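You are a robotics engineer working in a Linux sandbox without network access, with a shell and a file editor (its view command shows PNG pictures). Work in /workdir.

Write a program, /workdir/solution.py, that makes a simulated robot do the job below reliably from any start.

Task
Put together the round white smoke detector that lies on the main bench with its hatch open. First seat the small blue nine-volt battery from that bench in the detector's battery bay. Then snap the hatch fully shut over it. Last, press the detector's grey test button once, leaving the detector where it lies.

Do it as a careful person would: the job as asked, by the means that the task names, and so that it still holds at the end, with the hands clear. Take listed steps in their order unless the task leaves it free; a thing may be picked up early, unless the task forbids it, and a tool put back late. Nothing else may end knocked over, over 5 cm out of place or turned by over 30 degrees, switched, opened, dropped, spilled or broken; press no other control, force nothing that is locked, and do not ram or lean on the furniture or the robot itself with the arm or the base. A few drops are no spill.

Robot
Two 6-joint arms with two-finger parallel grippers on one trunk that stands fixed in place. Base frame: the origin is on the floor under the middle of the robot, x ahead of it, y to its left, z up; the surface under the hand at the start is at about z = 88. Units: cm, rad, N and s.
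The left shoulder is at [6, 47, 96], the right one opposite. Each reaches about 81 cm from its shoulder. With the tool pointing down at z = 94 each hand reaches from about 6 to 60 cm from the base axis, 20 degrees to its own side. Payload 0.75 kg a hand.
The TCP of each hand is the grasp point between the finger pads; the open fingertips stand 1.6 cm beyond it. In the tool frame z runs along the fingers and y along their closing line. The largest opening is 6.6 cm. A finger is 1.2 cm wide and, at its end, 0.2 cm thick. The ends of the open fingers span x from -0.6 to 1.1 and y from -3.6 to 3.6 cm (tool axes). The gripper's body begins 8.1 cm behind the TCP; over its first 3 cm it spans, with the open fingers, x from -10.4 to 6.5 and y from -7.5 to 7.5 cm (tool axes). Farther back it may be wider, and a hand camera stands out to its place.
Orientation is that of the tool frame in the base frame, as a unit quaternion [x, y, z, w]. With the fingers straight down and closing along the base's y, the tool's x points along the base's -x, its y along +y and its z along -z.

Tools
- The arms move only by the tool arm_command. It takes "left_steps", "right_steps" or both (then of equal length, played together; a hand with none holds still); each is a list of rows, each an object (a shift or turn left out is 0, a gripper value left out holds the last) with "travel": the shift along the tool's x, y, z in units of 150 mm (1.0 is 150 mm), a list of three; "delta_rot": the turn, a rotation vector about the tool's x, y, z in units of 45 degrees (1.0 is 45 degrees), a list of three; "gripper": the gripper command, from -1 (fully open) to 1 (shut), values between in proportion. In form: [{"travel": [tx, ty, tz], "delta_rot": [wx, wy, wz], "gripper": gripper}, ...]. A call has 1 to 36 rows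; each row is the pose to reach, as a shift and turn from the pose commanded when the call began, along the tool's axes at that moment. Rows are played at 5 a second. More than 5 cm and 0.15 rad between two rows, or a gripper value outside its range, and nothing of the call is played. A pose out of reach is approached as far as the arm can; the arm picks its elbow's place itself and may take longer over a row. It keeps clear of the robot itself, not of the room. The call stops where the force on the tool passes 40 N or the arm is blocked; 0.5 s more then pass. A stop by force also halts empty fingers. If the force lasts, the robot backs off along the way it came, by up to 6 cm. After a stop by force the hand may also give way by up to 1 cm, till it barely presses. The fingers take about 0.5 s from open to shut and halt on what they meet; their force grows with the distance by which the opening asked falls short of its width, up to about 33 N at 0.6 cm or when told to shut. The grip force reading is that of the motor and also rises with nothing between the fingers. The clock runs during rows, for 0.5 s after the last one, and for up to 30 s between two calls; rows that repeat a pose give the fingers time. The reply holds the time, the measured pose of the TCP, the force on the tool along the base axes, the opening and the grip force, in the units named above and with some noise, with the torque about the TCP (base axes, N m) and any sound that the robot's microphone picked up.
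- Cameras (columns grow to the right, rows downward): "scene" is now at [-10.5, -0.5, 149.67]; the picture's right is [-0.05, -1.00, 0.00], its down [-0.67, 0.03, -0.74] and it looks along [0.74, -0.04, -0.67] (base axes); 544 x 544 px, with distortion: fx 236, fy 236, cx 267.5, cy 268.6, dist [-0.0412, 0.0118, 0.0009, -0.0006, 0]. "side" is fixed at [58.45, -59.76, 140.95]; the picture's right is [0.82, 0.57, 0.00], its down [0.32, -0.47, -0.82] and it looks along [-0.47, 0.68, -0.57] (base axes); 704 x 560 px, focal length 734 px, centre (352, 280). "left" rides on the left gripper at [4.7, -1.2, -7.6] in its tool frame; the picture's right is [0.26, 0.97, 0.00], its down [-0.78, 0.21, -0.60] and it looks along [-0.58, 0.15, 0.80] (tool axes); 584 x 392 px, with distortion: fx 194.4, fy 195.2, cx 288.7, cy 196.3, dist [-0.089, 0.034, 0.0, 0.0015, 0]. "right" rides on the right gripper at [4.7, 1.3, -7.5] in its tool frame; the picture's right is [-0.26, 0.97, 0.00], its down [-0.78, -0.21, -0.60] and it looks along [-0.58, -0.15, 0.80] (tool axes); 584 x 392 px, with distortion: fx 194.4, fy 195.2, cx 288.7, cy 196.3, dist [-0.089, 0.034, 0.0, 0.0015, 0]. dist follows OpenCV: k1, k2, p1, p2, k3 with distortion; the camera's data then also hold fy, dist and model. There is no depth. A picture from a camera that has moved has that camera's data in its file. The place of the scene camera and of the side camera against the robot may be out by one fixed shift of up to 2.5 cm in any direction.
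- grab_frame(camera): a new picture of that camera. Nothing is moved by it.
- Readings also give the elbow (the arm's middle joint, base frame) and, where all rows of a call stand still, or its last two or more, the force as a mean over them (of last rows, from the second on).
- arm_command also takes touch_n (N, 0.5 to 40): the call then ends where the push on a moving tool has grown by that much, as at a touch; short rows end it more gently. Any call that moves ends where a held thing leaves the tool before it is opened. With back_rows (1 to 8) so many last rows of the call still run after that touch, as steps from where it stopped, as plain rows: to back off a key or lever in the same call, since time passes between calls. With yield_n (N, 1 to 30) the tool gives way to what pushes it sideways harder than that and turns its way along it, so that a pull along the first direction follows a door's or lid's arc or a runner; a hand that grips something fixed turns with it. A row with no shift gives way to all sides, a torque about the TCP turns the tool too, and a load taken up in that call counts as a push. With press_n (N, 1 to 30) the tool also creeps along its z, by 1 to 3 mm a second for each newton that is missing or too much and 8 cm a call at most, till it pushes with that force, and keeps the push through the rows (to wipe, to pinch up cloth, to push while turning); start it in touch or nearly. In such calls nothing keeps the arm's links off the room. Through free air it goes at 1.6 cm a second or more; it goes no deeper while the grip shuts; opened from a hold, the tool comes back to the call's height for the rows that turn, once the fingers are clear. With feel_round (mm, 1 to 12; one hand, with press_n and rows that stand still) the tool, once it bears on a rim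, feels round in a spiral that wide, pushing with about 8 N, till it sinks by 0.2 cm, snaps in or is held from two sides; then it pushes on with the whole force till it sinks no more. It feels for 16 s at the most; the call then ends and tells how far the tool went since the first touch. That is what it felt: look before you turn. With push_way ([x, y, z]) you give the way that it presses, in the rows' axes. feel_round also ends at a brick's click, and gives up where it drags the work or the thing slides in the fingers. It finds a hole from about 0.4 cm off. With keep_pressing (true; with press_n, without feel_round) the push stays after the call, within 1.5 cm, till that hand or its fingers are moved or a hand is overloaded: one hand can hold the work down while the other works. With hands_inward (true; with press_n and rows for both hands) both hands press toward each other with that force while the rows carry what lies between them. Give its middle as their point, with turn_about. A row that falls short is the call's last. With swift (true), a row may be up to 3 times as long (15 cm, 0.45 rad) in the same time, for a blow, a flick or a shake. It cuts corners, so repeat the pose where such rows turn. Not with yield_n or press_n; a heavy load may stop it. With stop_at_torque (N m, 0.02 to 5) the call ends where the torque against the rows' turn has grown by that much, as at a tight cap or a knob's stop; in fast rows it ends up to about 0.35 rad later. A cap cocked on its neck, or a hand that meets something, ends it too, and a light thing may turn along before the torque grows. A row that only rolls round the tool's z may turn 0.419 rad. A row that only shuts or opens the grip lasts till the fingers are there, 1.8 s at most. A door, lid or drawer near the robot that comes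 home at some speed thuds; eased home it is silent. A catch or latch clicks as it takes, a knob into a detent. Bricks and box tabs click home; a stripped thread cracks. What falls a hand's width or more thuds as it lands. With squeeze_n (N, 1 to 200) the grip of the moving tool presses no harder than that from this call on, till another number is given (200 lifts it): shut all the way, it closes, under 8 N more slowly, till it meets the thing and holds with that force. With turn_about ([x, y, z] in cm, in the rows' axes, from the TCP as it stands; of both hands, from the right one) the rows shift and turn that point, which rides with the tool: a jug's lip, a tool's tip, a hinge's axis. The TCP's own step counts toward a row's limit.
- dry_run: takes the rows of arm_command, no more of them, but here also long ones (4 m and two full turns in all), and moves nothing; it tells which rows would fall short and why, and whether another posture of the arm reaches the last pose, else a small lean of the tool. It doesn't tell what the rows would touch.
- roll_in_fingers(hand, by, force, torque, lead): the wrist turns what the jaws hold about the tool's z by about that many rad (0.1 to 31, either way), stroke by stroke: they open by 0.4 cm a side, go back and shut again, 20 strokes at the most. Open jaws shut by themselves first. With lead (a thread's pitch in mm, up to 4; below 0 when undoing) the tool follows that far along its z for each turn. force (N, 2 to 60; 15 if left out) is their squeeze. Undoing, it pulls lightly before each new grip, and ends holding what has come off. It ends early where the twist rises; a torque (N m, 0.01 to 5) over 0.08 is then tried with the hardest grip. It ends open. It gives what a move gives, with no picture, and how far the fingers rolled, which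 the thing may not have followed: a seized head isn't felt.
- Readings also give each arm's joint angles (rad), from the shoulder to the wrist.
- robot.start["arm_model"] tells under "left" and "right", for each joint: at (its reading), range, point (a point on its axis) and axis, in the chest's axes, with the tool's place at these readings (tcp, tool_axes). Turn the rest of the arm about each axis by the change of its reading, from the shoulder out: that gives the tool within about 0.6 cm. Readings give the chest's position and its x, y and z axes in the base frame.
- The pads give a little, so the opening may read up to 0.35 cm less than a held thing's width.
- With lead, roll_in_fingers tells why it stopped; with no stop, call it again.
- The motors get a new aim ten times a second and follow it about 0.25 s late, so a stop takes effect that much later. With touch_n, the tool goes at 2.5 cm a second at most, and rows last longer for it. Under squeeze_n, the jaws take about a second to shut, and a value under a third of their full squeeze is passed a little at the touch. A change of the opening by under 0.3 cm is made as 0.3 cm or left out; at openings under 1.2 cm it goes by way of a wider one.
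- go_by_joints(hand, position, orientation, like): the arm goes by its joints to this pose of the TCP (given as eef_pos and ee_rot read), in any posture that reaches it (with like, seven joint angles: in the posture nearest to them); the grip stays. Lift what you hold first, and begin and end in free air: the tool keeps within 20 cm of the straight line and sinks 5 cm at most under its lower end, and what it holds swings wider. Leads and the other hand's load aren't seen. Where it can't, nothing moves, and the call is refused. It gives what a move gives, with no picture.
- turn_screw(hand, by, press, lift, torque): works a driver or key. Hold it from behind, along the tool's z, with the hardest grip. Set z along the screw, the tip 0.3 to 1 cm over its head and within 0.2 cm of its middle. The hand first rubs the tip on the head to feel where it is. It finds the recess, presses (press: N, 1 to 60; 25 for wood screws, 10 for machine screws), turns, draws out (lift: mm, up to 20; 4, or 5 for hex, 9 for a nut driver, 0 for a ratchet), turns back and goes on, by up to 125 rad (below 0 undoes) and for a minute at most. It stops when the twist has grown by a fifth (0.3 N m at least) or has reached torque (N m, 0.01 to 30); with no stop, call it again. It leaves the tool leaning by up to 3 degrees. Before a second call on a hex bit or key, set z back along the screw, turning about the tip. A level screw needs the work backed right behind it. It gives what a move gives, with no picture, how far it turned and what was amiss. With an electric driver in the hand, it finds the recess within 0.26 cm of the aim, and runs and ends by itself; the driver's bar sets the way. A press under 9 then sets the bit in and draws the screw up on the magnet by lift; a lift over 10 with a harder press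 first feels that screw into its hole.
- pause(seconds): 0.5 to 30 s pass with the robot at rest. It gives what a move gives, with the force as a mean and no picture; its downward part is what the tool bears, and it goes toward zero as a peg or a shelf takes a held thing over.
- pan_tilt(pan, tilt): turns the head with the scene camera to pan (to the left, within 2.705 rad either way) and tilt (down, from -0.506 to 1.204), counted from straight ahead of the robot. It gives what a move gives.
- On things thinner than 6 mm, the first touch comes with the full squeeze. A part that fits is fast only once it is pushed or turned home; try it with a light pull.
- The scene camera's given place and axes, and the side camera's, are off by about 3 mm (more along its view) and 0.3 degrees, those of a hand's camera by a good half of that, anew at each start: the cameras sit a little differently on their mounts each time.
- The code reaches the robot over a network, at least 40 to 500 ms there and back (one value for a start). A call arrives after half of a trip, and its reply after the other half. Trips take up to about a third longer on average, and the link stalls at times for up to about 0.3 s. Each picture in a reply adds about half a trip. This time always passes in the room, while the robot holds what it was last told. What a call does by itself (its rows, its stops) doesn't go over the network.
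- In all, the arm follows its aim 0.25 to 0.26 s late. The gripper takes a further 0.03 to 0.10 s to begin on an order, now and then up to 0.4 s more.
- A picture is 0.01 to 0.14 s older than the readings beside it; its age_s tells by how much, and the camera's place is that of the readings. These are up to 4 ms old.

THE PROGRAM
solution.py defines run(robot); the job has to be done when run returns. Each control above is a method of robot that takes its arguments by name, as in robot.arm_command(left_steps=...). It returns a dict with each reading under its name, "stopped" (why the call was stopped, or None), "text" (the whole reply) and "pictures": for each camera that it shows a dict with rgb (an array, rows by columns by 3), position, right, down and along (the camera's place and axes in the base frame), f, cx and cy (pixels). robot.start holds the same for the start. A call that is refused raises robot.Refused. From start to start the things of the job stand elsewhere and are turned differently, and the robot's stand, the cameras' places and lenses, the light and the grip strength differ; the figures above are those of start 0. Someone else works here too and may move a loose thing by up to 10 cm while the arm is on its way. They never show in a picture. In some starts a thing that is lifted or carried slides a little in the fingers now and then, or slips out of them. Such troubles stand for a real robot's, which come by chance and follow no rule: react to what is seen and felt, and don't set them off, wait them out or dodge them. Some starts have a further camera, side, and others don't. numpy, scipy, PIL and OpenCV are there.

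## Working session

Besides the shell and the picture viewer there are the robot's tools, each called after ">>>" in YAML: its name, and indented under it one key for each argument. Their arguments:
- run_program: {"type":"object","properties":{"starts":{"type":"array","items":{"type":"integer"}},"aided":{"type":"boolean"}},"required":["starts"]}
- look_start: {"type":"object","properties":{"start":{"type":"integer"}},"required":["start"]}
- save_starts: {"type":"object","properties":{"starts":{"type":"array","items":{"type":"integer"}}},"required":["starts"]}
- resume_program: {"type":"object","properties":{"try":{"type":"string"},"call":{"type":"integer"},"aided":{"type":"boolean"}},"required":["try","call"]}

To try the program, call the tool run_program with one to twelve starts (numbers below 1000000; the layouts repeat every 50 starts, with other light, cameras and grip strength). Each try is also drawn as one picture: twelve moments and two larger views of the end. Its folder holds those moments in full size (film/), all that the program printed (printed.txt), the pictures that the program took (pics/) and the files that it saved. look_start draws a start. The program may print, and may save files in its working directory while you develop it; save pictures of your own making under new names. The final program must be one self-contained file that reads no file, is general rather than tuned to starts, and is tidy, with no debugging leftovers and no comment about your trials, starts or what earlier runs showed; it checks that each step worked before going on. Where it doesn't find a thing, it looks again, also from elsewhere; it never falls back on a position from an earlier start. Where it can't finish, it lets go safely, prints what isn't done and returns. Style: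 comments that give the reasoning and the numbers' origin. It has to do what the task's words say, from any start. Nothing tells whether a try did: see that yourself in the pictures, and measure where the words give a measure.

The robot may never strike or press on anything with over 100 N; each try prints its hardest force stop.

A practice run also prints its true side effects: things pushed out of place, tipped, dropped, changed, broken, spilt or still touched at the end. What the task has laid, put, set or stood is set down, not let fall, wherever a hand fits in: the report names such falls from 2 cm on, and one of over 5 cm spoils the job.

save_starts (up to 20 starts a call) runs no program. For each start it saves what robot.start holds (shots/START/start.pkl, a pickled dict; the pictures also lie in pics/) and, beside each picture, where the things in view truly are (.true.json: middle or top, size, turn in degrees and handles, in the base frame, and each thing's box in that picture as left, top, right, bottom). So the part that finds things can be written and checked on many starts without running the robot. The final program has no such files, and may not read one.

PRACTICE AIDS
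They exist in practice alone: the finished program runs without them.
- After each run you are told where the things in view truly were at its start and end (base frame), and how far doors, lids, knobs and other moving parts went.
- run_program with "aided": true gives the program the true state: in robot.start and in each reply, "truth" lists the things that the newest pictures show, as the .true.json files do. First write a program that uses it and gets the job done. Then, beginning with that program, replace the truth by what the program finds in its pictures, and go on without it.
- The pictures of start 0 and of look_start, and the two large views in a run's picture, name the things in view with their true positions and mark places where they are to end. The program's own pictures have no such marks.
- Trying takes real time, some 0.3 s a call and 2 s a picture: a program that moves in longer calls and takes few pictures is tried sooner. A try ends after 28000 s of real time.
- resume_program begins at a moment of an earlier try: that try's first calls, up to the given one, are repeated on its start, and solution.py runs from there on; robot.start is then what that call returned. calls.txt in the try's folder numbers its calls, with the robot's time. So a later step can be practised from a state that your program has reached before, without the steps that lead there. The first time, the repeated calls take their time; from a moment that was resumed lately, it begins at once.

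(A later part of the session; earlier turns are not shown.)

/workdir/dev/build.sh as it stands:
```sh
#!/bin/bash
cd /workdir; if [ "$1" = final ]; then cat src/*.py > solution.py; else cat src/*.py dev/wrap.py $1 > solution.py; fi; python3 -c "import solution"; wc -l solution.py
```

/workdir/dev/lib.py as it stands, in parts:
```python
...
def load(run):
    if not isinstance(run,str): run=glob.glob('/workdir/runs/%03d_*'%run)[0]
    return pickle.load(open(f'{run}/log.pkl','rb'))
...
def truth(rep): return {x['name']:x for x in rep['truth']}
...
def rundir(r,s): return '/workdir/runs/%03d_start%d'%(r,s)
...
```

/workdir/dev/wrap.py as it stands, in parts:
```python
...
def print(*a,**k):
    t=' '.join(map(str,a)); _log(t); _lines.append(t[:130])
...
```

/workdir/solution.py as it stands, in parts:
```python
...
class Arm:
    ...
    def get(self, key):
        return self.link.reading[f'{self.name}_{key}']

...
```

>>> run_program:
  starts: [4]
  aided: true

```text
start 4: the program ran to its end; ended at 345 s after 108 calls; force stops 0; side effects: cell tipped; picture: runs/024_start4/film.png
truly, at the start (base frame, cm): nine-volt battery middle [36.5, -20.7, 88.8], turned -95.0 degrees; detector battery bay top [33.0, 4.9, 89.2], turned -90.0 degrees; battery hatch middle [36.1, 5.0, 94.8], turned to 105.0 degrees (shut 0.0, open 105.0); detector test button middle [38.0, 6.0, 92.2], slid to -0.0 (shut 0.0, open 0.4); battery contact springs middle [33.0, 2.5, 90.2], slid to -0.0 (shut 0.0, open 0.5); smoke detector middle [35.0, 5.0, 89.8], turned -90.0 degrees; filled trim board middle [55.0, -25.0, 88.9], turned -88.0 degrees; marked drawer front middle [59.0, 7.0, 90.1], turned -90.0 degrees
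truly, at the end (base frame, cm): nine-volt battery middle [25.4, 4.8, 89.3], turned -93.0 degrees; detector battery bay top [33.1, 4.9, 89.2], turned -90.0 degrees; battery hatch middle [36.1, 5.0, 94.8], turned to 104.7 degrees (shut 0.0, open 105.0); detector test button middle [38.1, 6.0, 92.2], slid to -0.0 (shut 0.0, open 0.4); smoke detector middle [35.1, 5.0, 89.8], turned -90.0 degrees; mitred return piece middle [52.0, -45.0, 88.9], turned -90.0 degrees; freshly filled sample board middle [30.0, -63.0, 88.9], turned -93.0 degrees; battery contact springs middle [33.1, 2.5, 90.2], slid to -0.0 (shut 0.0, open 0.5); filled trim board middle [55.0, -25.0, 88.9], turned -88.0 degrees; mitred return piece middle [52.0, -52.5, 88.9], turned -85.0 degrees; right runner screw middle [59.0, 34.0, 89.6], slid to 1.4 (shut 0.0, open 1.4); middle runner screw middle [59.0, 45.0, 91.0], slid to 0.0 (shut 0.0, open 1.4)
truly, parts that move: battery hatch turns from 0 (shut) to 105 (open) degrees: 105 at the start, 104.7 to 105 on the way, 104.7 at the end; detector test button slides from 0 (shut) to 4 (open) mm: -0 at the start, -0 to -0 on the way, -0 at the end; battery contact springs slides from 0 (shut) to 5 (open) mm: -0 at the start, -0 to -0 on the way, -0 at the end; glue gun switch turns from -25 (shut) to 25 (open) degrees: -25 at the start, -25 to -25 on the way, -25 at the end; glue gun trigger slides from 0 (shut) to 9 (open) mm: -0 at the start, -0 to -0 on the way, -0 at the end; right runner screw slides from 0 (shut) to 14 (open) mm: 14 at the start, 14 to 14 on the way, 14 at the end; middle runner screw slides from 0 (shut) to 14 (open) mm: 0 at the start, 0 to 0 on the way, 0 at the end; cordless drill chuck turns from 0 (shut) to 360 (open) degrees: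 0 at the start, 0 to 0 on the way, 0 at the end
DROP at [0.2 -6.7 5.4] -> [0.2 -9.7 1.3] yaw -3.0 tilt 90
Trying again: slipped.
Not done: seating the battery, shutting the hatch, pressing the test button; no battery was found that lies with its label up.
END calls 108 pictures 45 clock [344.6] cpu 141
```

```bash
cd /workdir && cat > dev/t9.py <<'E'
exec(open('/workdir/dev/lib.py').read())
d=rundir(int(sys.argv[1]),int(sys.argv[2])); st,log=load(d); last=None; tr={}
for i,(name,tag,k,rep) in enumerate(log):
    if 'truth' in rep: tr.update(truth(rep))
    if 'battery hatch' not in tr: continue
    now=(tr['battery hatch']['now'],tuple(tr['smoke detector']['centre']),tr['smoke detector']['yaw'])
    if now!=last: print(i+1,name,tag,now)
    last=now
E
python3 dev/t9.py 24 4; grep -v "^ #" runs/024_start4/trace.txt | cut -c1-150 | head -40
```

```text
1 grab_frame  (105.0, (35.0, 5.0, 89.8), -90.0)
25 arm_command insert (104.7, (35.1, 5.0, 89.8), -90.0)
>> survey #2 t=0
>> inspect_detector #6 t=6
>> locate_battery #8 t=12
>> plan #10 t=15
   plan right yaw 90 tilt 25 -
>> pick #10 t=15
>> insert #20 t=34
DROP at [0.2 -6.7 5.4] -> [0.2 -9.7 1.3] yaw -3.0 tilt 90
Trying again: slipped.
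>> let_go #27 t=46
>> inspect_detector #28 t=48
>> locate_battery #31 t=51
>> survey #35 t=62
>> inspect_detector #39 t=79
>> survey #49 t=116
>> inspect_detector #52 t=127
>> survey #58 t=142
>> inspect_detector #61 t=154
>> inspect_detector #73 t=205
>> inspect_detector #94 t=290
Not done: seating the battery, shutting the hatch, pressing the test button; no battery was found that lies with its label up.
>> let_go #106 t=338
```

```bash
cd /workdir && dev/build.sh
```

```text
1613 solution.py
```

>>> run_program:
  starts: [100,105,108,109,111,112,113,114,117,118,119,120]
  aided: true

```text
start 100: the program ran to its end; ended at 119 s after 55 calls; force stops 0; side effects: none; picture: runs/025_start100/film.png
truly, at the start (base frame, cm): nine-volt battery middle [29.1, -27.3, 88.8], turned -115.0 degrees; detector battery bay top [38.0, -0.1, 89.2], turned -90.0 degrees; battery hatch middle [41.1, 0.0, 94.8], turned to 105.0 degrees (shut 0.0, open 105.0); detector test button middle [43.0, 1.0, 92.2], slid to -0.0 (shut 0.0, open 0.4); battery contact springs middle [38.0, -2.5, 90.2], slid to -0.0 (shut 0.0, open 0.5); smoke detector middle [40.0, 0.0, 89.8], turned -90.0 degrees; filled trim board middle [60.0, -30.0, 88.9], turned -88.0 degrees; marked drawer front middle [64.0, 2.0, 90.1], turned -90.0 degrees
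truly, at the end (base frame, cm): nine-volt battery middle [38.0, 0.2, 90.0], turned -90.0 degrees; detector battery bay top [38.1, 0.0, 89.2], turned -90.0 degrees; battery hatch middle [37.1, 0.1, 91.6], turned to -0.0 degrees (shut 0.0, open 105.0); detector test button middle [43.1, 1.1, 92.2], slid to -0.0 (shut 0.0, open 0.4); battery contact springs middle [38.1, -2.5, 90.2], slid to 0.08 (shut 0.0, open 0.5); filled trim board middle [60.0, -30.0, 88.9], turned -88.0 degrees; smoke detector middle [40.1, 0.1, 89.8], turned -90.0 degrees; mitred return piece middle [57.0, -50.0, 88.9], turned -90.0 degrees; freshly filled sample board middle [35.0, -68.0, 88.9], turned -93.0 degrees; freshly glued block middle [31.0, 74.0, 90.5], turned -88.0 degrees
truly, parts that move: battery hatch turns from 0 (shut) to 105 (open) degrees: 105 at the start, -0 to 105 on the way, -0 at the end; detector test button slides from 0 (shut) to 4 (open) mm: -0 at the start, -0 to 4 on the way, -0 at the end; battery contact springs slides from 0 (shut) to 5 (open) mm: -0 at the start, -0 to 1.1 on the way, 0.8 at the end; right runner screw slides from 0 (shut) to 14 (open) mm: 14 at the start, 14 to 14 on the way, 14 at the end
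#45 shut_hatch click
#52 press_button click
Done: the battery is seated, the hatch is shut and the test button has been pressed.
END calls 55 pictures 18 clock [118.7] cpu 12

start 105: the program ran to its end; ended at 164 s after 77 calls; force stops 0; side effects: none; picture: runs/025_start105/film.png
truly, at the start (base frame, cm): nine-volt battery middle [44.6, -1.1, 88.8], turned 18.0 degrees; detector battery bay top [38.0, 9.9, 89.2], turned -90.0 degrees; battery hatch middle [41.1, 10.0, 94.8], turned to 105.0 degrees (shut 0.0, open 105.0); detector test button middle [43.0, 11.0, 92.2], slid to -0.0 (shut 0.0, open 0.4); freshly filled sample board middle [35.0, -58.0, 88.9], turned -93.0 degrees; smoke detector middle [40.0, 10.0, 89.8], turned -90.0 degrees; battery contact springs middle [38.0, 7.5, 90.2], slid to -0.0 (shut 0.0, open 0.5); glued casing on backer middle [36.0, -85.0, 89.5], turned -88.0 degrees; glued casing on backer middle [47.0, -85.0, 89.5], turned -90.0 degrees; sleeved cable splice middle [60.0, -65.0, 88.5], turned 4.0 degrees; sleeved cable splice middle [60.0, -60.0, 88.5], turned 0.0 degrees; brad strip middle [60.0, -74.0, 88.1], turned -90.0 degrees; mitred return piece middle [57.0, -47.5, 88.9], turned -85.0 degrees; brad strip middle [60.0, -81.5, 88.1], turned -87.0 degrees; brad strip middle [60.0, -89.0, 88.1], turned -84.0 degrees; marked drawer front middle [64.0, 12.0, 90.1], turned -90.0 degrees
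truly, at the end (base frame, cm): nine-volt battery middle [37.9, 10.3, 90.0], turned -91.0 degrees; detector battery bay top [38.0, 10.2, 89.2], turned -91.0 degrees; battery hatch middle [37.0, 10.3, 91.6], turned to -0.0 degrees (shut 0.0, open 105.0); detector test button middle [43.0, 11.2, 92.2], slid to -0.0 (shut 0.0, open 0.4); smoke detector middle [40.0, 10.3, 89.8], turned -91.0 degrees; freshly filled sample board middle [35.0, -58.0, 88.9], turned -93.0 degrees; mitred return piece middle [57.0, -40.0, 88.9], turned -90.0 degrees; mitred return piece middle [57.0, -47.5, 88.9], turned -85.0 degrees; filled trim board middle [60.0, -20.0, 88.9], turned -88.0 degrees
truly, parts that move: battery hatch turns from 0 (shut) to 105 (open) degrees: 105 at the start, -0 to 105 on the way, -0 at the end; detector test button slides from 0 (shut) to 4 (open) mm: -0 at the start, -0 to 4 on the way, -0 at the end; battery contact springs slides from 0 (shut) to 5 (open) mm: -0 at the start, -0 to 0.8 on the way, 0.8 at the end; glue gun trigger slides from 0 (shut) to 9 (open) mm: -0 at the start, -0 to -0 on the way, -0 at the end
#67 shut_hatch click
#74 press_button click
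Done: the battery is seated, the hatch is shut and the test button has been pressed.
END calls 77 pictures 26 clock [163.8] cpu 19

start 108: the program ran to its end; ended at 94 s after 49 calls; force stops 0; side effects: none; picture: runs/025_start108/film.png
truly, at the start (base frame, cm): nine-volt battery middle [29.4, -15.3, 88.8], turned -53.0 degrees; detector battery bay top [38.0, -0.1, 89.2], turned -90.0 degrees; battery hatch middle [41.1, 0.0, 94.8], turned to 105.0 degrees (shut 0.0, open 105.0); detector test button middle [43.0, 1.0, 92.2], slid to -0.0 (shut 0.0, open 0.4); battery contact springs middle [38.0, -2.5, 90.2], slid to -0.0 (shut 0.0, open 0.5); smoke detector middle [40.0, 0.0, 89.8], turned -90.0 degrees; filled trim board middle [60.0, -30.0, 88.9], turned -88.0 degrees; marked drawer front middle [64.0, 2.0, 90.1], turned -90.0 degrees
truly, at the end (base frame, cm): nine-volt battery middle [37.8, -0.2, 90.0], turned -90.0 degrees; detector battery bay top [37.7, -0.3, 89.2], turned -90.0 degrees; battery hatch middle [36.7, -0.2, 91.6], turned to -0.0 degrees (shut 0.0, open 105.0); detector test button middle [42.7, 0.8, 92.2], slid to -0.0 (shut 0.0, open 0.4); battery contact springs middle [37.7, -2.8, 90.2], slid to 0.08 (shut 0.0, open 0.5); filled trim board middle [60.0, -30.0, 88.9], turned -88.0 degrees; smoke detector middle [39.7, -0.2, 89.8], turned -90.0 degrees; mitred return piece middle [57.0, -50.0, 88.9], turned -90.0 degrees; freshly filled sample board middle [35.0, -68.0, 88.9], turned -93.0 degrees; mitred return piece middle [57.0, -57.5, 88.9], turned -85.0 degrees; freshly glued block middle [31.0, 74.0, 90.5], turned -88.0 degrees
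truly, parts that move: battery hatch turns from 0 (shut) to 105 (open) degrees: 105 at the start, 0 to 105 on the way, -0 at the end; detector test button slides from 0 (shut) to 4 (open) mm: -0 at the start, -0 to 4 on the way, -0 at the end; battery contact springs slides from 0 (shut) to 5 (open) mm: -0 at the start, -0 to 0.8 on the way, 0.8 at the end
#40 sweep_hatch click
#46 press_button click
Done: the battery is seated, the hatch is shut and the test button has been pressed.
END calls 49 pictures 17 clock [94.4] cpu 11

start 109: the program ran to its end; ended at 158 s after 70 calls; force stops 0; side effects: none; picture: runs/025_start109/film.png
truly, at the start (base frame, cm): nine-volt battery middle [36.7, -14.5, 88.8], turned 29.0 degrees; detector battery bay top [43.0, 4.9, 89.2], turned -90.0 degrees; battery hatch middle [46.1, 5.0, 94.8], turned to 105.0 degrees (shut 0.0, open 105.0); detector test button middle [48.0, 6.0, 92.2], slid to -0.0 (shut 0.0, open 0.4); battery contact springs middle [43.0, 2.5, 90.2], slid to -0.0 (shut 0.0, open 0.5); smoke detector middle [45.0, 5.0, 89.8], turned -90.0 degrees; filled trim board middle [65.0, -25.0, 88.9], turned -88.0 degrees
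truly, at the end (base frame, cm): nine-volt battery middle [42.9, 5.2, 90.0], turned -90.0 degrees; detector battery bay top [42.9, 5.0, 89.2], turned -90.0 degrees; battery hatch middle [41.9, 5.1, 91.6], turned to -0.0 degrees (shut 0.0, open 105.0); detector test button middle [47.9, 6.1, 92.2], slid to -0.0 (shut 0.0, open 0.4); freshly filled sample board middle [40.0, -63.0, 88.9], turned -93.0 degrees; smoke detector middle [44.9, 5.1, 89.8], turned -90.0 degrees; battery contact springs middle [42.9, 2.5, 90.2], slid to 0.08 (shut 0.0, open 0.5); mitred return piece middle [62.0, -45.0, 88.9], turned -90.0 degrees
truly, parts that move: battery hatch turns from 0 (shut) to 105 (open) degrees: 105 at the start, -0 to 105 on the way, -0 at the end; detector test button slides from 0 (shut) to 4 (open) mm: -0 at the start, -0 to 4 on the way, -0 at the end; battery contact springs slides from 0 (shut) to 5 (open) mm: -0 at the start, -0 to 0.8 on the way, 0.8 at the end; glue gun switch turns from -25 (shut) to 25 (open) degrees: -25 at the start, -25 to -25 on the way, -25 at the end; glue gun trigger slides from 0 (shut) to 9 (open) mm: -0 at the start, -0 to -0 on the way, -0 at the end; middle runner screw slides from 0 (shut) to 14 (open) mm: 0 at the start, 0 to 0 on the way, 0 at the end
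Trying again: the battery is not where it was.
#60 shut_hatch click
#67 press_button click
Done: the battery is seated, the hatch is shut and the test button has been pressed.
END calls 70 pictures 23 clock [158.3] cpu 19

start 111: the program ran to its end; ended at 124 s after 67 calls; force stops 0; side effects: none; picture: runs/025_start111/film.png
truly, at the start (base frame, cm): nine-volt battery middle [43.6, -9.5, 88.8], turned 99.0 degrees; detector battery bay top [33.0, 9.9, 89.2], turned -90.0 degrees; battery hatch middle [36.1, 10.0, 94.8], turned to 105.0 degrees (shut 0.0, open 105.0); smoke detector middle [35.0, 10.0, 89.8], turned -90.0 degrees; battery contact springs middle [33.0, 7.5, 90.2], slid to -0.0 (shut 0.0, open 0.5); marked drawer front middle [59.0, 12.0, 90.1], turned -90.0 degrees; filled trim board middle [55.0, -20.0, 88.9], turned -88.0 degrees; mitred return piece middle [52.0, -40.0, 88.9], turned -90.0 degrees
truly, at the end (base frame, cm): nine-volt battery middle [32.9, 10.5, 90.0], turned -91.0 degrees; detector battery bay top [32.9, 10.4, 89.2], turned -91.0 degrees; battery hatch middle [32.0, 10.5, 91.6], turned to -0.0 degrees (shut 0.0, open 105.0); detector test button middle [37.9, 11.4, 92.2], slid to -0.0 (shut 0.0, open 0.4); smoke detector middle [34.9, 10.4, 89.8], turned -91.0 degrees; freshly filled sample board middle [30.0, -58.0, 88.9], turned -93.0 degrees; battery contact springs middle [32.9, 7.9, 90.2], slid to 0.08 (shut 0.0, open 0.5); mitred return piece middle [52.0, -40.0, 88.9], turned -90.0 degrees; mitred return piece middle [52.0, -47.5, 88.9], turned -85.0 degrees; filled trim board middle [55.0, -20.0, 88.9], turned -88.0 degrees; marked drawer front middle [59.0, 12.0, 90.1],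 turned -90.0 degrees
truly, parts that move: battery hatch turns from 0 (shut) to 105 (open) degrees: 105 at the start, 0 to 105 on the way, -0 at the end; battery contact springs slides from 0 (shut) to 5 (open) mm: -0 at the start, -0 to 0.9 on the way, 0.8 at the end; glue gun switch turns from -25 (shut) to 25 (open) degrees: -25 at the start, -25 to -25 on the way, -25 at the end; detector test button slides from 0 (shut) to 4 (open) mm: -0 at the start, -0 to 4 on the way, -0 at the end; glue gun trigger slides from 0 (shut) to 9 (open) mm: -0 at the start, -0 to -0 on the way, -0 at the end
#58 sweep_hatch click
#64 press_button click
Done: the battery is seated, the hatch is shut and the test button has been pressed.
END calls 67 pictures 24 clock [123.5] cpu 16

start 112: the program ran to its end; ended at 102 s after 53 calls; force stops 0; side effects: none; picture: runs/025_start112/film.png
truly, at the start (base frame, cm): nine-volt battery middle [38.2, -22.2, 88.8], turned 38.0 degrees; detector battery bay top [33.0, -0.1, 89.2], turned -90.0 degrees; battery hatch middle [36.1, 0.0, 94.8], turned to 105.0 degrees (shut 0.0, open 105.0); detector test button middle [38.0, 1.0, 92.2], slid to -0.0 (shut 0.0, open 0.4); battery contact springs middle [33.0, -2.5, 90.2], slid to -0.0 (shut 0.0, open 0.5); smoke detector middle [35.0, 0.0, 89.8], turned -90.0 degrees; marked drawer front middle [59.0, 2.0, 90.1], turned -90.0 degrees; filled trim board middle [55.0, -30.0, 88.9], turned -88.0 degrees
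truly, at the end (base frame, cm): nine-volt battery middle [33.3, 0.5, 90.0], turned -91.0 degrees; detector battery bay top [33.2, 0.3, 89.2], turned -91.0 degrees; battery hatch middle [32.3, 0.5, 91.6], turned to -0.0 degrees (shut 0.0, open 105.0); detector test button middle [38.2, 1.3, 92.2], slid to -0.0 (shut 0.0, open 0.4); battery contact springs middle [33.2, -2.2, 90.2], slid to 0.08 (shut 0.0, open 0.5); filled trim board middle [55.0, -30.0, 88.9], turned -88.0 degrees; mitred return piece middle [52.0, -50.0, 88.9], turned -90.0 degrees; smoke detector middle [35.2, 0.4, 89.8], turned -91.0 degrees; freshly filled sample board middle [30.0, -68.0, 88.9], turned -93.0 degrees; mitred return piece middle [52.0, -57.5, 88.9], turned -85.0 degrees; freshly glued block middle [26.0, 74.0, 90.5], turned -88.0 degrees; dark pine sample middle [42.5, 69.0, 89.0], turned -87.0 degrees; freshly glued block middle [32.0, 74.0, 90.5], turned -90.0 degrees
truly, parts that move: battery hatch turns from 0 (shut) to 105 (open) degrees: 105 at the start, -0 to 105 on the way, -0 at the end; detector test button slides from 0 (shut) to 4 (open) mm: -0 at the start, -0 to 4 on the way, -0 at the end; battery contact springs slides from 0 (shut) to 5 (open) mm: -0 at the start, -0 to 0.8 on the way, 0.8 at the end; glue gun switch turns from -25 (shut) to 25 (open) degrees: -25 at the start, -25 to -25 on the way, -25 at the end; glue gun trigger slides from 0 (shut) to 9 (open) mm: -0 at the start, -0 to -0 on the way, -0 at the end
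#43 shut_hatch click
#50 press_button click
Done: the battery is seated, the hatch is shut and the test button has been pressed.
END calls 53 pictures 18 clock [101.6] cpu 12

start 113: the program ran to its end; ended at 118 s after 54 calls; force stops 0; side effects: none; picture: runs/025_start113/film.png
truly, at the start (base frame, cm): nine-volt battery middle [43.9, -23.8, 88.8], turned 177.0 degrees; detector battery bay top [38.0, -0.1, 89.2], turned -90.0 degrees; battery hatch middle [41.1, 0.0, 94.8], turned to 105.0 degrees (shut 0.0, open 105.0); detector test button middle [43.0, 1.0, 92.2], slid to -0.0 (shut 0.0, open 0.4); battery contact springs middle [38.0, -2.5, 90.2], slid to -0.0 (shut 0.0, open 0.5); smoke detector middle [40.0, 0.0, 89.8], turned -90.0 degrees; filled trim board middle [60.0, -30.0, 88.9], turned -88.0 degrees; marked drawer front middle [64.0, 2.0, 90.1], turned -90.0 degrees
truly, at the end (base frame, cm): nine-volt battery middle [38.1, 0.4, 90.0], turned -91.0 degrees; detector battery bay top [38.0, 0.2, 89.2], turned -91.0 degrees; battery hatch middle [37.0, 0.4, 91.6], turned to -0.0 degrees (shut 0.0, open 105.0); detector test button middle [43.0, 1.2, 92.2], slid to -0.0 (shut 0.0, open 0.4); battery contact springs middle [37.9, -2.3, 90.2], slid to 0.08 (shut 0.0, open 0.5); filled trim board middle [60.0, -30.0, 88.9], turned -88.0 degrees; smoke detector middle [40.0, 0.3, 89.8], turned -91.0 degrees; freshly filled sample board middle [35.0, -68.0, 88.9], turned -93.0 degrees; mitred return piece middle [57.0, -50.0, 88.9], turned -90.0 degrees
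truly, parts that move: battery hatch turns from 0 (shut) to 105 (open) degrees: 105 at the start, -0 to 105 on the way, -0 at the end; detector test button slides from 0 (shut) to 4 (open) mm: -0 at the start, -0 to 4 on the way, -0 at the end; battery contact springs slides from 0 (shut) to 5 (open) mm: -0 at the start, -0 to 0.8 on the way, 0.8 at the end; glue gun switch turns from -25 (shut) to 25 (open) degrees: -25 at the start, -25 to -25 on the way, -25 at the end; glue gun trigger slides from 0 (shut) to 9 (open) mm: -0 at the start, -0 to -0 on the way, -0 at the end; right runner screw slides from 0 (shut) to 14 (open) mm: 14 at the start, 14 to 14 on the way, 14 at the end
#44 shut_hatch click
#51 press_button click
Done: the battery is seated, the hatch is shut and the test button has been pressed.
END calls 54 pictures 18 clock [118.3] cpu 12

start 114: the program ran to its end; ended at 137 s after 74 calls; force stops 0; side effects: none; picture: runs/025_start114/film.png
truly, at the start (base frame, cm): nine-volt battery middle [34.3, -13.9, 88.8], turned -110.0 degrees; detector battery bay top [38.0, 9.9, 89.2], turned -90.0 degrees; battery hatch middle [41.1, 10.0, 94.8], turned to 105.0 degrees (shut 0.0, open 105.0); detector test button middle [43.0, 11.0, 92.2], slid to -0.0 (shut 0.0, open 0.4); smoke detector middle [40.0, 10.0, 89.8], turned -90.0 degrees; battery contact springs middle [38.0, 7.5, 90.2], slid to -0.0 (shut 0.0, open 0.5); marked drawer front middle [64.0, 12.0, 90.1], turned -90.0 degrees; filled trim board middle [60.0, -20.0, 88.9], turned -88.0 degrees
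truly, at the end (base frame, cm): nine-volt battery middle [38.2, 10.1, 90.0], turned -90.0 degrees; detector battery bay top [38.0, 9.9, 89.2], turned -90.0 degrees; battery hatch middle [37.0, 10.0, 91.6], turned to -0.0 degrees (shut 0.0, open 105.0); detector test button middle [43.0, 11.0, 92.2], slid to -0.0 (shut 0.0, open 0.4); freshly filled sample board middle [35.0, -58.0, 88.9], turned -93.0 degrees; smoke detector middle [40.0, 10.0, 89.8], turned -90.0 degrees; battery contact springs middle [38.0, 7.4, 90.2], slid to 0.08 (shut 0.0, open 0.5); mitred return piece middle [57.0, -40.0, 88.9], turned -90.0 degrees; mitred return piece middle [57.0, -47.5, 88.9], turned -85.0 degrees; filled trim board middle [60.0, -20.0, 88.9], turned -88.0 degrees
truly, parts that move: battery hatch turns from 0 (shut) to 105 (open) degrees: 105 at the start, -0 to 105 on the way, -0 at the end; detector test button slides from 0 (shut) to 4 (open) mm: -0 at the start, -0 to 4 on the way, -0 at the end; battery contact springs slides from 0 (shut) to 5 (open) mm: -0 at the start, -0 to 1.1 on the way, 0.8 at the end
#64 shut_hatch click
#71 press_button click
Done: the battery is seated, the hatch is shut and the test button has been pressed.
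END calls 74 pictures 25 clock [137.3] cpu 18

start 117: the program ran to its end; ended at 143 s after 75 calls; force stops 0; side effects: none; picture: runs/025_start117/film.png
truly, at the start (base frame, cm): nine-volt battery middle [41.7, -15.4, 88.8], turned -32.0 degrees; detector battery bay top [38.0, 14.9, 89.2], turned -90.0 degrees; battery hatch middle [41.1, 15.0, 94.8], turned to 105.0 degrees (shut 0.0, open 105.0); detector test button middle [43.0, 16.0, 92.2], slid to -0.0 (shut 0.0, open 0.4); battery contact springs middle [38.0, 12.5, 90.2], slid to -0.0 (shut 0.0, open 0.5); smoke detector middle [40.0, 15.0, 89.8], turned -90.0 degrees; filled trim board middle [60.0, -15.0, 88.9], turned -88.0 degrees; marked drawer front middle [64.0, 17.0, 90.1], turned -90.0 degrees
truly, at the end (base frame, cm): nine-volt battery middle [38.1, 15.0, 90.0], turned -90.0 degrees; detector battery bay top [38.1, 14.8, 89.2], turned -90.0 degrees; battery hatch middle [37.1, 14.9, 91.6], turned to -0.0 degrees (shut 0.0, open 105.0); detector test button middle [43.1, 15.9, 92.2], slid to -0.0 (shut 0.0, open 0.4); freshly filled sample board middle [35.0, -53.0, 88.9], turned -93.0 degrees; smoke detector middle [40.1, 14.9, 89.8], turned -90.0 degrees; battery contact springs middle [38.1, 12.3, 90.2], slid to 0.08 (shut 0.0, open 0.5); mitred return piece middle [57.0, -35.0, 88.9], turned -90.0 degrees; mitred return piece middle [57.0, -42.5, 88.9], turned -85.0 degrees; filled trim board middle [60.0, -15.0, 88.9], turned -88.0 degrees
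truly, parts that move: battery hatch turns from 0 (shut) to 105 (open) degrees: 105 at the start, -0 to 105 on the way, -0 at the end; detector test button slides from 0 (shut) to 4 (open) mm: -0 at the start, -0 to 4 on the way, -0 at the end; battery contact springs slides from 0 (shut) to 5 (open) mm: -0 at the start, -0 to 0.9 on the way, 0.8 at the end; glue gun trigger slides from 0 (shut) to 9 (open) mm: -0 at the start, -0 to -0 on the way, -0 at the end; glue gun switch turns from -25 (shut) to 25 (open) degrees: -25 at the start, -25 to -25 on the way, -25 at the end
#65 shut_hatch click
#72 press_button click
Done: the battery is seated, the hatch is shut and the test button has been pressed.
END calls 75 pictures 25 clock [143.2] cpu 17

start 118: the program ran to its end; ended at 109 s after 56 calls; force stops 0; side effects: none; picture: runs/025_start118/film.png
truly, at the start (base frame, cm): nine-volt battery middle [35.0, -15.4, 88.8], turned -18.0 degrees; detector battery bay top [38.0, 4.9, 89.2], turned -90.0 degrees; battery hatch middle [41.1, 5.0, 94.8], turned to 105.0 degrees (shut 0.0, open 105.0); detector test button middle [43.0, 6.0, 92.2], slid to -0.0 (shut 0.0, open 0.4); smoke detector middle [40.0, 5.0, 89.8], turned -90.0 degrees; marked drawer front middle [64.0, 7.0, 90.1], turned -90.0 degrees; filled trim board middle [60.0, -25.0, 88.9], turned -88.0 degrees
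truly, at the end (base frame, cm): nine-volt battery middle [38.0, 4.7, 90.0], turned -89.0 degrees; detector battery bay top [37.8, 4.6, 89.2], turned -89.0 degrees; battery hatch middle [36.8, 4.7, 91.6], turned to -0.0 degrees (shut 0.0, open 105.0); detector test button middle [42.8, 5.8, 92.2], slid to -0.0 (shut 0.0, open 0.4); freshly filled sample board middle [35.0, -63.0, 88.9], turned -93.0 degrees; smoke detector middle [39.8, 4.7, 89.8], turned -89.0 degrees; mitred return piece middle [57.0, -45.0, 88.9], turned -90.0 degrees; filled trim board middle [60.0, -25.0, 88.9], turned -88.0 degrees; mitred return piece middle [57.0, -52.5, 88.9], turned -85.0 degrees
truly, parts that move: battery hatch turns from 0 (shut) to 105 (open) degrees: 105 at the start, -0 to 105 on the way, -0 at the end; detector test button slides from 0 (shut) to 4 (open) mm: -0 at the start, -0 to 4 on the way, -0 at the end; glue gun switch turns from -25 (shut) to 25 (open) degrees: -25 at the start, -25 to -25 on the way, -25 at the end; glue gun trigger slides from 0 (shut) to 9 (open) mm: -0 at the start, -0 to -0 on the way, -0 at the end; battery contact springs slides from 0 (shut) to 5 (open) mm: -0 at the start, -0 to 0.8 on the way, 0.8 at the end
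#46 shut_hatch click
#53 press_button click
Done: the battery is seated, the hatch is shut and the test button has been pressed.
END calls 56 pictures 19 clock [109.0] cpu 13

start 119: the program ran to its end; ended at 168 s after 83 calls; force stops 0; side effects: none; picture: runs/025_start119/film.png
truly, at the start (base frame, cm): nine-volt battery middle [36.7, -7.2, 88.8], turned 77.0 degrees; detector battery bay top [38.0, 9.9, 89.2], turned -90.0 degrees; battery hatch middle [41.1, 10.0, 94.8], turned to 105.0 degrees (shut 0.0, open 105.0); detector test button middle [43.0, 11.0, 92.2], slid to -0.0 (shut 0.0, open 0.4); battery contact springs middle [38.0, 7.5, 90.2], slid to -0.0 (shut 0.0, open 0.5); smoke detector middle [40.0, 10.0, 89.8], turned -90.0 degrees; marked drawer front middle [64.0, 12.0, 90.1], turned -90.0 degrees; filled trim board middle [60.0, -20.0, 88.9], turned -88.0 degrees
truly, at the end (base frame, cm): nine-volt battery middle [37.8, 10.4, 90.0], turned -92.0 degrees; detector battery bay top [37.9, 10.3, 89.2], turned -92.0 degrees; battery hatch middle [36.9, 10.4, 91.6], turned to -0.0 degrees (shut 0.0, open 105.0); detector test button middle [42.9, 11.3, 92.2], slid to -0.0 (shut 0.0, open 0.4); freshly filled sample board middle [35.0, -58.0, 88.9], turned -93.0 degrees; smoke detector middle [39.9, 10.4, 89.8], turned -92.0 degrees; mitred return piece middle [57.0, -40.0, 88.9], turned -90.0 degrees; mitred return piece middle [57.0, -47.5, 88.9], turned -85.0 degrees; filled trim board middle [60.0, -20.0, 88.9], turned -88.0 degrees
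truly, parts that move: battery hatch turns from 0 (shut) to 105 (open) degrees: 105 at the start, -0 to 105 on the way, -0 at the end; detector test button slides from 0 (shut) to 4 (open) mm: -0 at the start, -0 to 4 on the way, -0 at the end; battery contact springs slides from 0 (shut) to 5 (open) mm: -0 at the start, -0 to 0.8 on the way, 0.8 at the end; right runner screw slides from 0 (shut) to 14 (open) mm: 14 at the start, 14 to 14 on the way, 14 at the end; glue gun trigger slides from 0 (shut) to 9 (open) mm: -0 at the start, -0 to -0 on the way, -0 at the end; glue gun switch turns from -25 (shut) to 25 (open) degrees: -25 at the start, -25 to -25 on the way, -25 at the end
Trying again: the battery is not in sight.
#74 sweep_hatch click
#80 press_button click
Done: the battery is seated, the hatch is shut and the test button has been pressed.
END calls 83 pictures 29 clock [168.0] cpu 25

start 120: the program ran to its end; ended at 116 s after 55 calls; force stops 0; side effects: none; picture: runs/025_start120/film.png
truly, at the start (base frame, cm): nine-volt battery middle [37.9, -18.6, 88.8], turned 51.0 degrees; detector battery bay top [33.0, -0.1, 89.2], turned -90.0 degrees; battery hatch middle [36.1, 0.0, 94.8], turned to 105.0 degrees (shut 0.0, open 105.0); detector test button middle [38.0, 1.0, 92.2], slid to -0.0 (shut 0.0, open 0.4); battery contact springs middle [33.0, -2.5, 90.2], slid to -0.0 (shut 0.0, open 0.5); smoke detector middle [35.0, 0.0, 89.8], turned -90.0 degrees; marked drawer front middle [59.0, 2.0, 90.1], turned -90.0 degrees; filled trim board middle [55.0, -30.0, 88.9], turned -88.0 degrees
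truly, at the end (base frame, cm): nine-volt battery middle [33.0, 0.2, 90.0], turned -91.0 degrees; detector battery bay top [33.0, 0.0, 89.2], turned -91.0 degrees; battery hatch middle [32.1, 0.1, 91.6], turned to -0.0 degrees (shut 0.0, open 105.0); detector test button middle [38.0, 1.1, 92.2], slid to -0.0 (shut 0.0, open 0.4); battery contact springs middle [33.0, -2.5, 90.2], slid to 0.08 (shut 0.0, open 0.5); filled trim board middle [55.0, -30.0, 88.9], turned -88.0 degrees; mitred return piece middle [52.0, -50.0, 88.9], turned -90.0 degrees; middle runner screw middle [59.0, 40.0, 91.0], slid to 0.0 (shut 0.0, open 1.4); smoke detector middle [35.0, 0.1, 89.8], turned -91.0 degrees; freshly filled sample board middle [30.0, -68.0, 88.9], turned -93.0 degrees; mitred return piece middle [52.0, -57.5, 88.9], turned -85.0 degrees; left runner screw middle [59.0, 51.0, 91.0], slid to 0.0 (shut 0.0, open 1.4); freshly glued block middle [26.0, 74.0, 90.5], turned -88.0 degrees; dark pine sample middle [42.5, 69.0, 89.0], turned -87.0 degrees; freshly glued block middle [32.0, 74.0, 90.5], turned -90.0 degrees
truly, parts that move: battery hatch turns from 0 (shut) to 105 (open) degrees: 105 at the start, -0 to 105 on the way, -0 at the end; detector test button slides from 0 (shut) to 4 (open) mm: -0 at the start, -0 to 4 on the way, -0 at the end; battery contact springs slides from 0 (shut) to 5 (open) mm: -0 at the start, -0 to 0.8 on the way, 0.8 at the end; middle runner screw slides from 0 (shut) to 14 (open) mm: 0 at the start, 0 to 0 on the way, 0 at the end; left runner screw slides from 0 (shut) to 14 (open) mm: 0 at the start, 0 to 0 on the way, 0 at the end; glue gun switch turns from -25 (shut) to 25 (open) degrees: -25 at the start, -25 to -25 on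 the way, -25 at the end; glue gun trigger slides from 0 (shut) to 9 (open) mm: -0 at the start, -0 to -0 on the way, -0 at the end
#45 shut_hatch click
#52 press_button click
Done: the battery is seated, the hatch is shut and the test button has been pressed.
END calls 55 pictures 18 clock [115.7] cpu 13
```

```bash
cd /workdir && cat > dev/t10.py <<'E'
exec(open('/workdir/dev/lib.py').read())
bad=0;n=0
for d in sorted(glob.glob('/workdir/runs/022_*')+glob.glob('/workdir/runs/025_*')):
    st,log=load(d); tr={}; seq=[]; order=[]
    for name,tag,k,rep in log:
        tr.update(truth(rep)) if 'truth' in rep else None
        b=tr.get('detector test button',{}).get('now',0)>0.02
        if not seq or seq[-1]!=b:
            seq.append(b)
            if b: order.append((tag,round(tr['battery hatch']['now'],1)))
    n+=1
    if seq!=[False,True,False] or order[0][0]!='press_button' or abs(order[0][1])>0.5: bad+=1; print(d,seq,order)
print(n,'tries,',bad,'with an odd button history')
E
python3 dev/t10.py; python3 dev/t2.py 22 | cut -c1-150 | head -4; dev/build.sh final; tail -25 solution.py; grep -c -E "pickle|open\(|truth" solution.py
```

```text
24 tries, 0 with an odd button history
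025_start108 r bat [ 0.27 -1.98  3.79] tip [ 0.33 -2.01  3.75] low 3.52 dtip [ 0.   -0.02  0.03] gap 5.15 det [0. 0.] 0 tilt 0
/022_start36 l bat [ 0.26 -2.02  3.8 ] tip [ 0.25 -1.93  3.74] low 3.54 dtip [0.08 0.04 0.09] gap 5.14 det [0.  0.3] -1 tilt 0
025_start113 r bat [ 0.26 -1.93  3.9 ] tip [ 0.32 -1.86  3.87] low 3.61 dtip [0.03 0.   0.03] gap 5.17 det [0.  0.3] -1 tilt 0
025_start111 l bat [ 0.35 -2.09  3.86] tip [ 0.34 -2.07  3.91] low 3.65 dtip [-0.06  0.02 -0.04] gap 5.16 det [-0.1  0.3] -1 tilt 0
1558 solution.py
        self.hover(BUTTON + 3.5 * UP, turn, OPEN)
        if not self.see_detector(self.hand.picture()):
            raise Trouble('the detector is not where it was')
        # One press: the push only ever grows, till the button clicks, and is not repeated.
        self.push(BUTTON, turn, (3, 7, 13, 21, 32))
        if not self.link.clicks:
            raise Impasse('the test button was pushed but did not click')


def run(robot):
    """Do the steps in order, each with its number of tries, and end with the hands clear."""
    job = Job(robot)
    steps = [('seating the battery', job.seat_battery, 8),
             ('shutting the hatch', job.shut_hatch, 3),
             ('pressing the test button', job.press_button, 3)]
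    try:
        while steps:
            job.persist(*steps[0][1:])
            steps.pop(0)
        print('Done: the battery is seated, the hatch is shut and the test button has been pressed.')
    except Impasse as impasse:
        print(f'Not done: {", ".join(name for name, *_ in steps)}; {impasse}.')
        job.let_go()
    with contextlib.suppress(Trouble):
        job.park()
0
```

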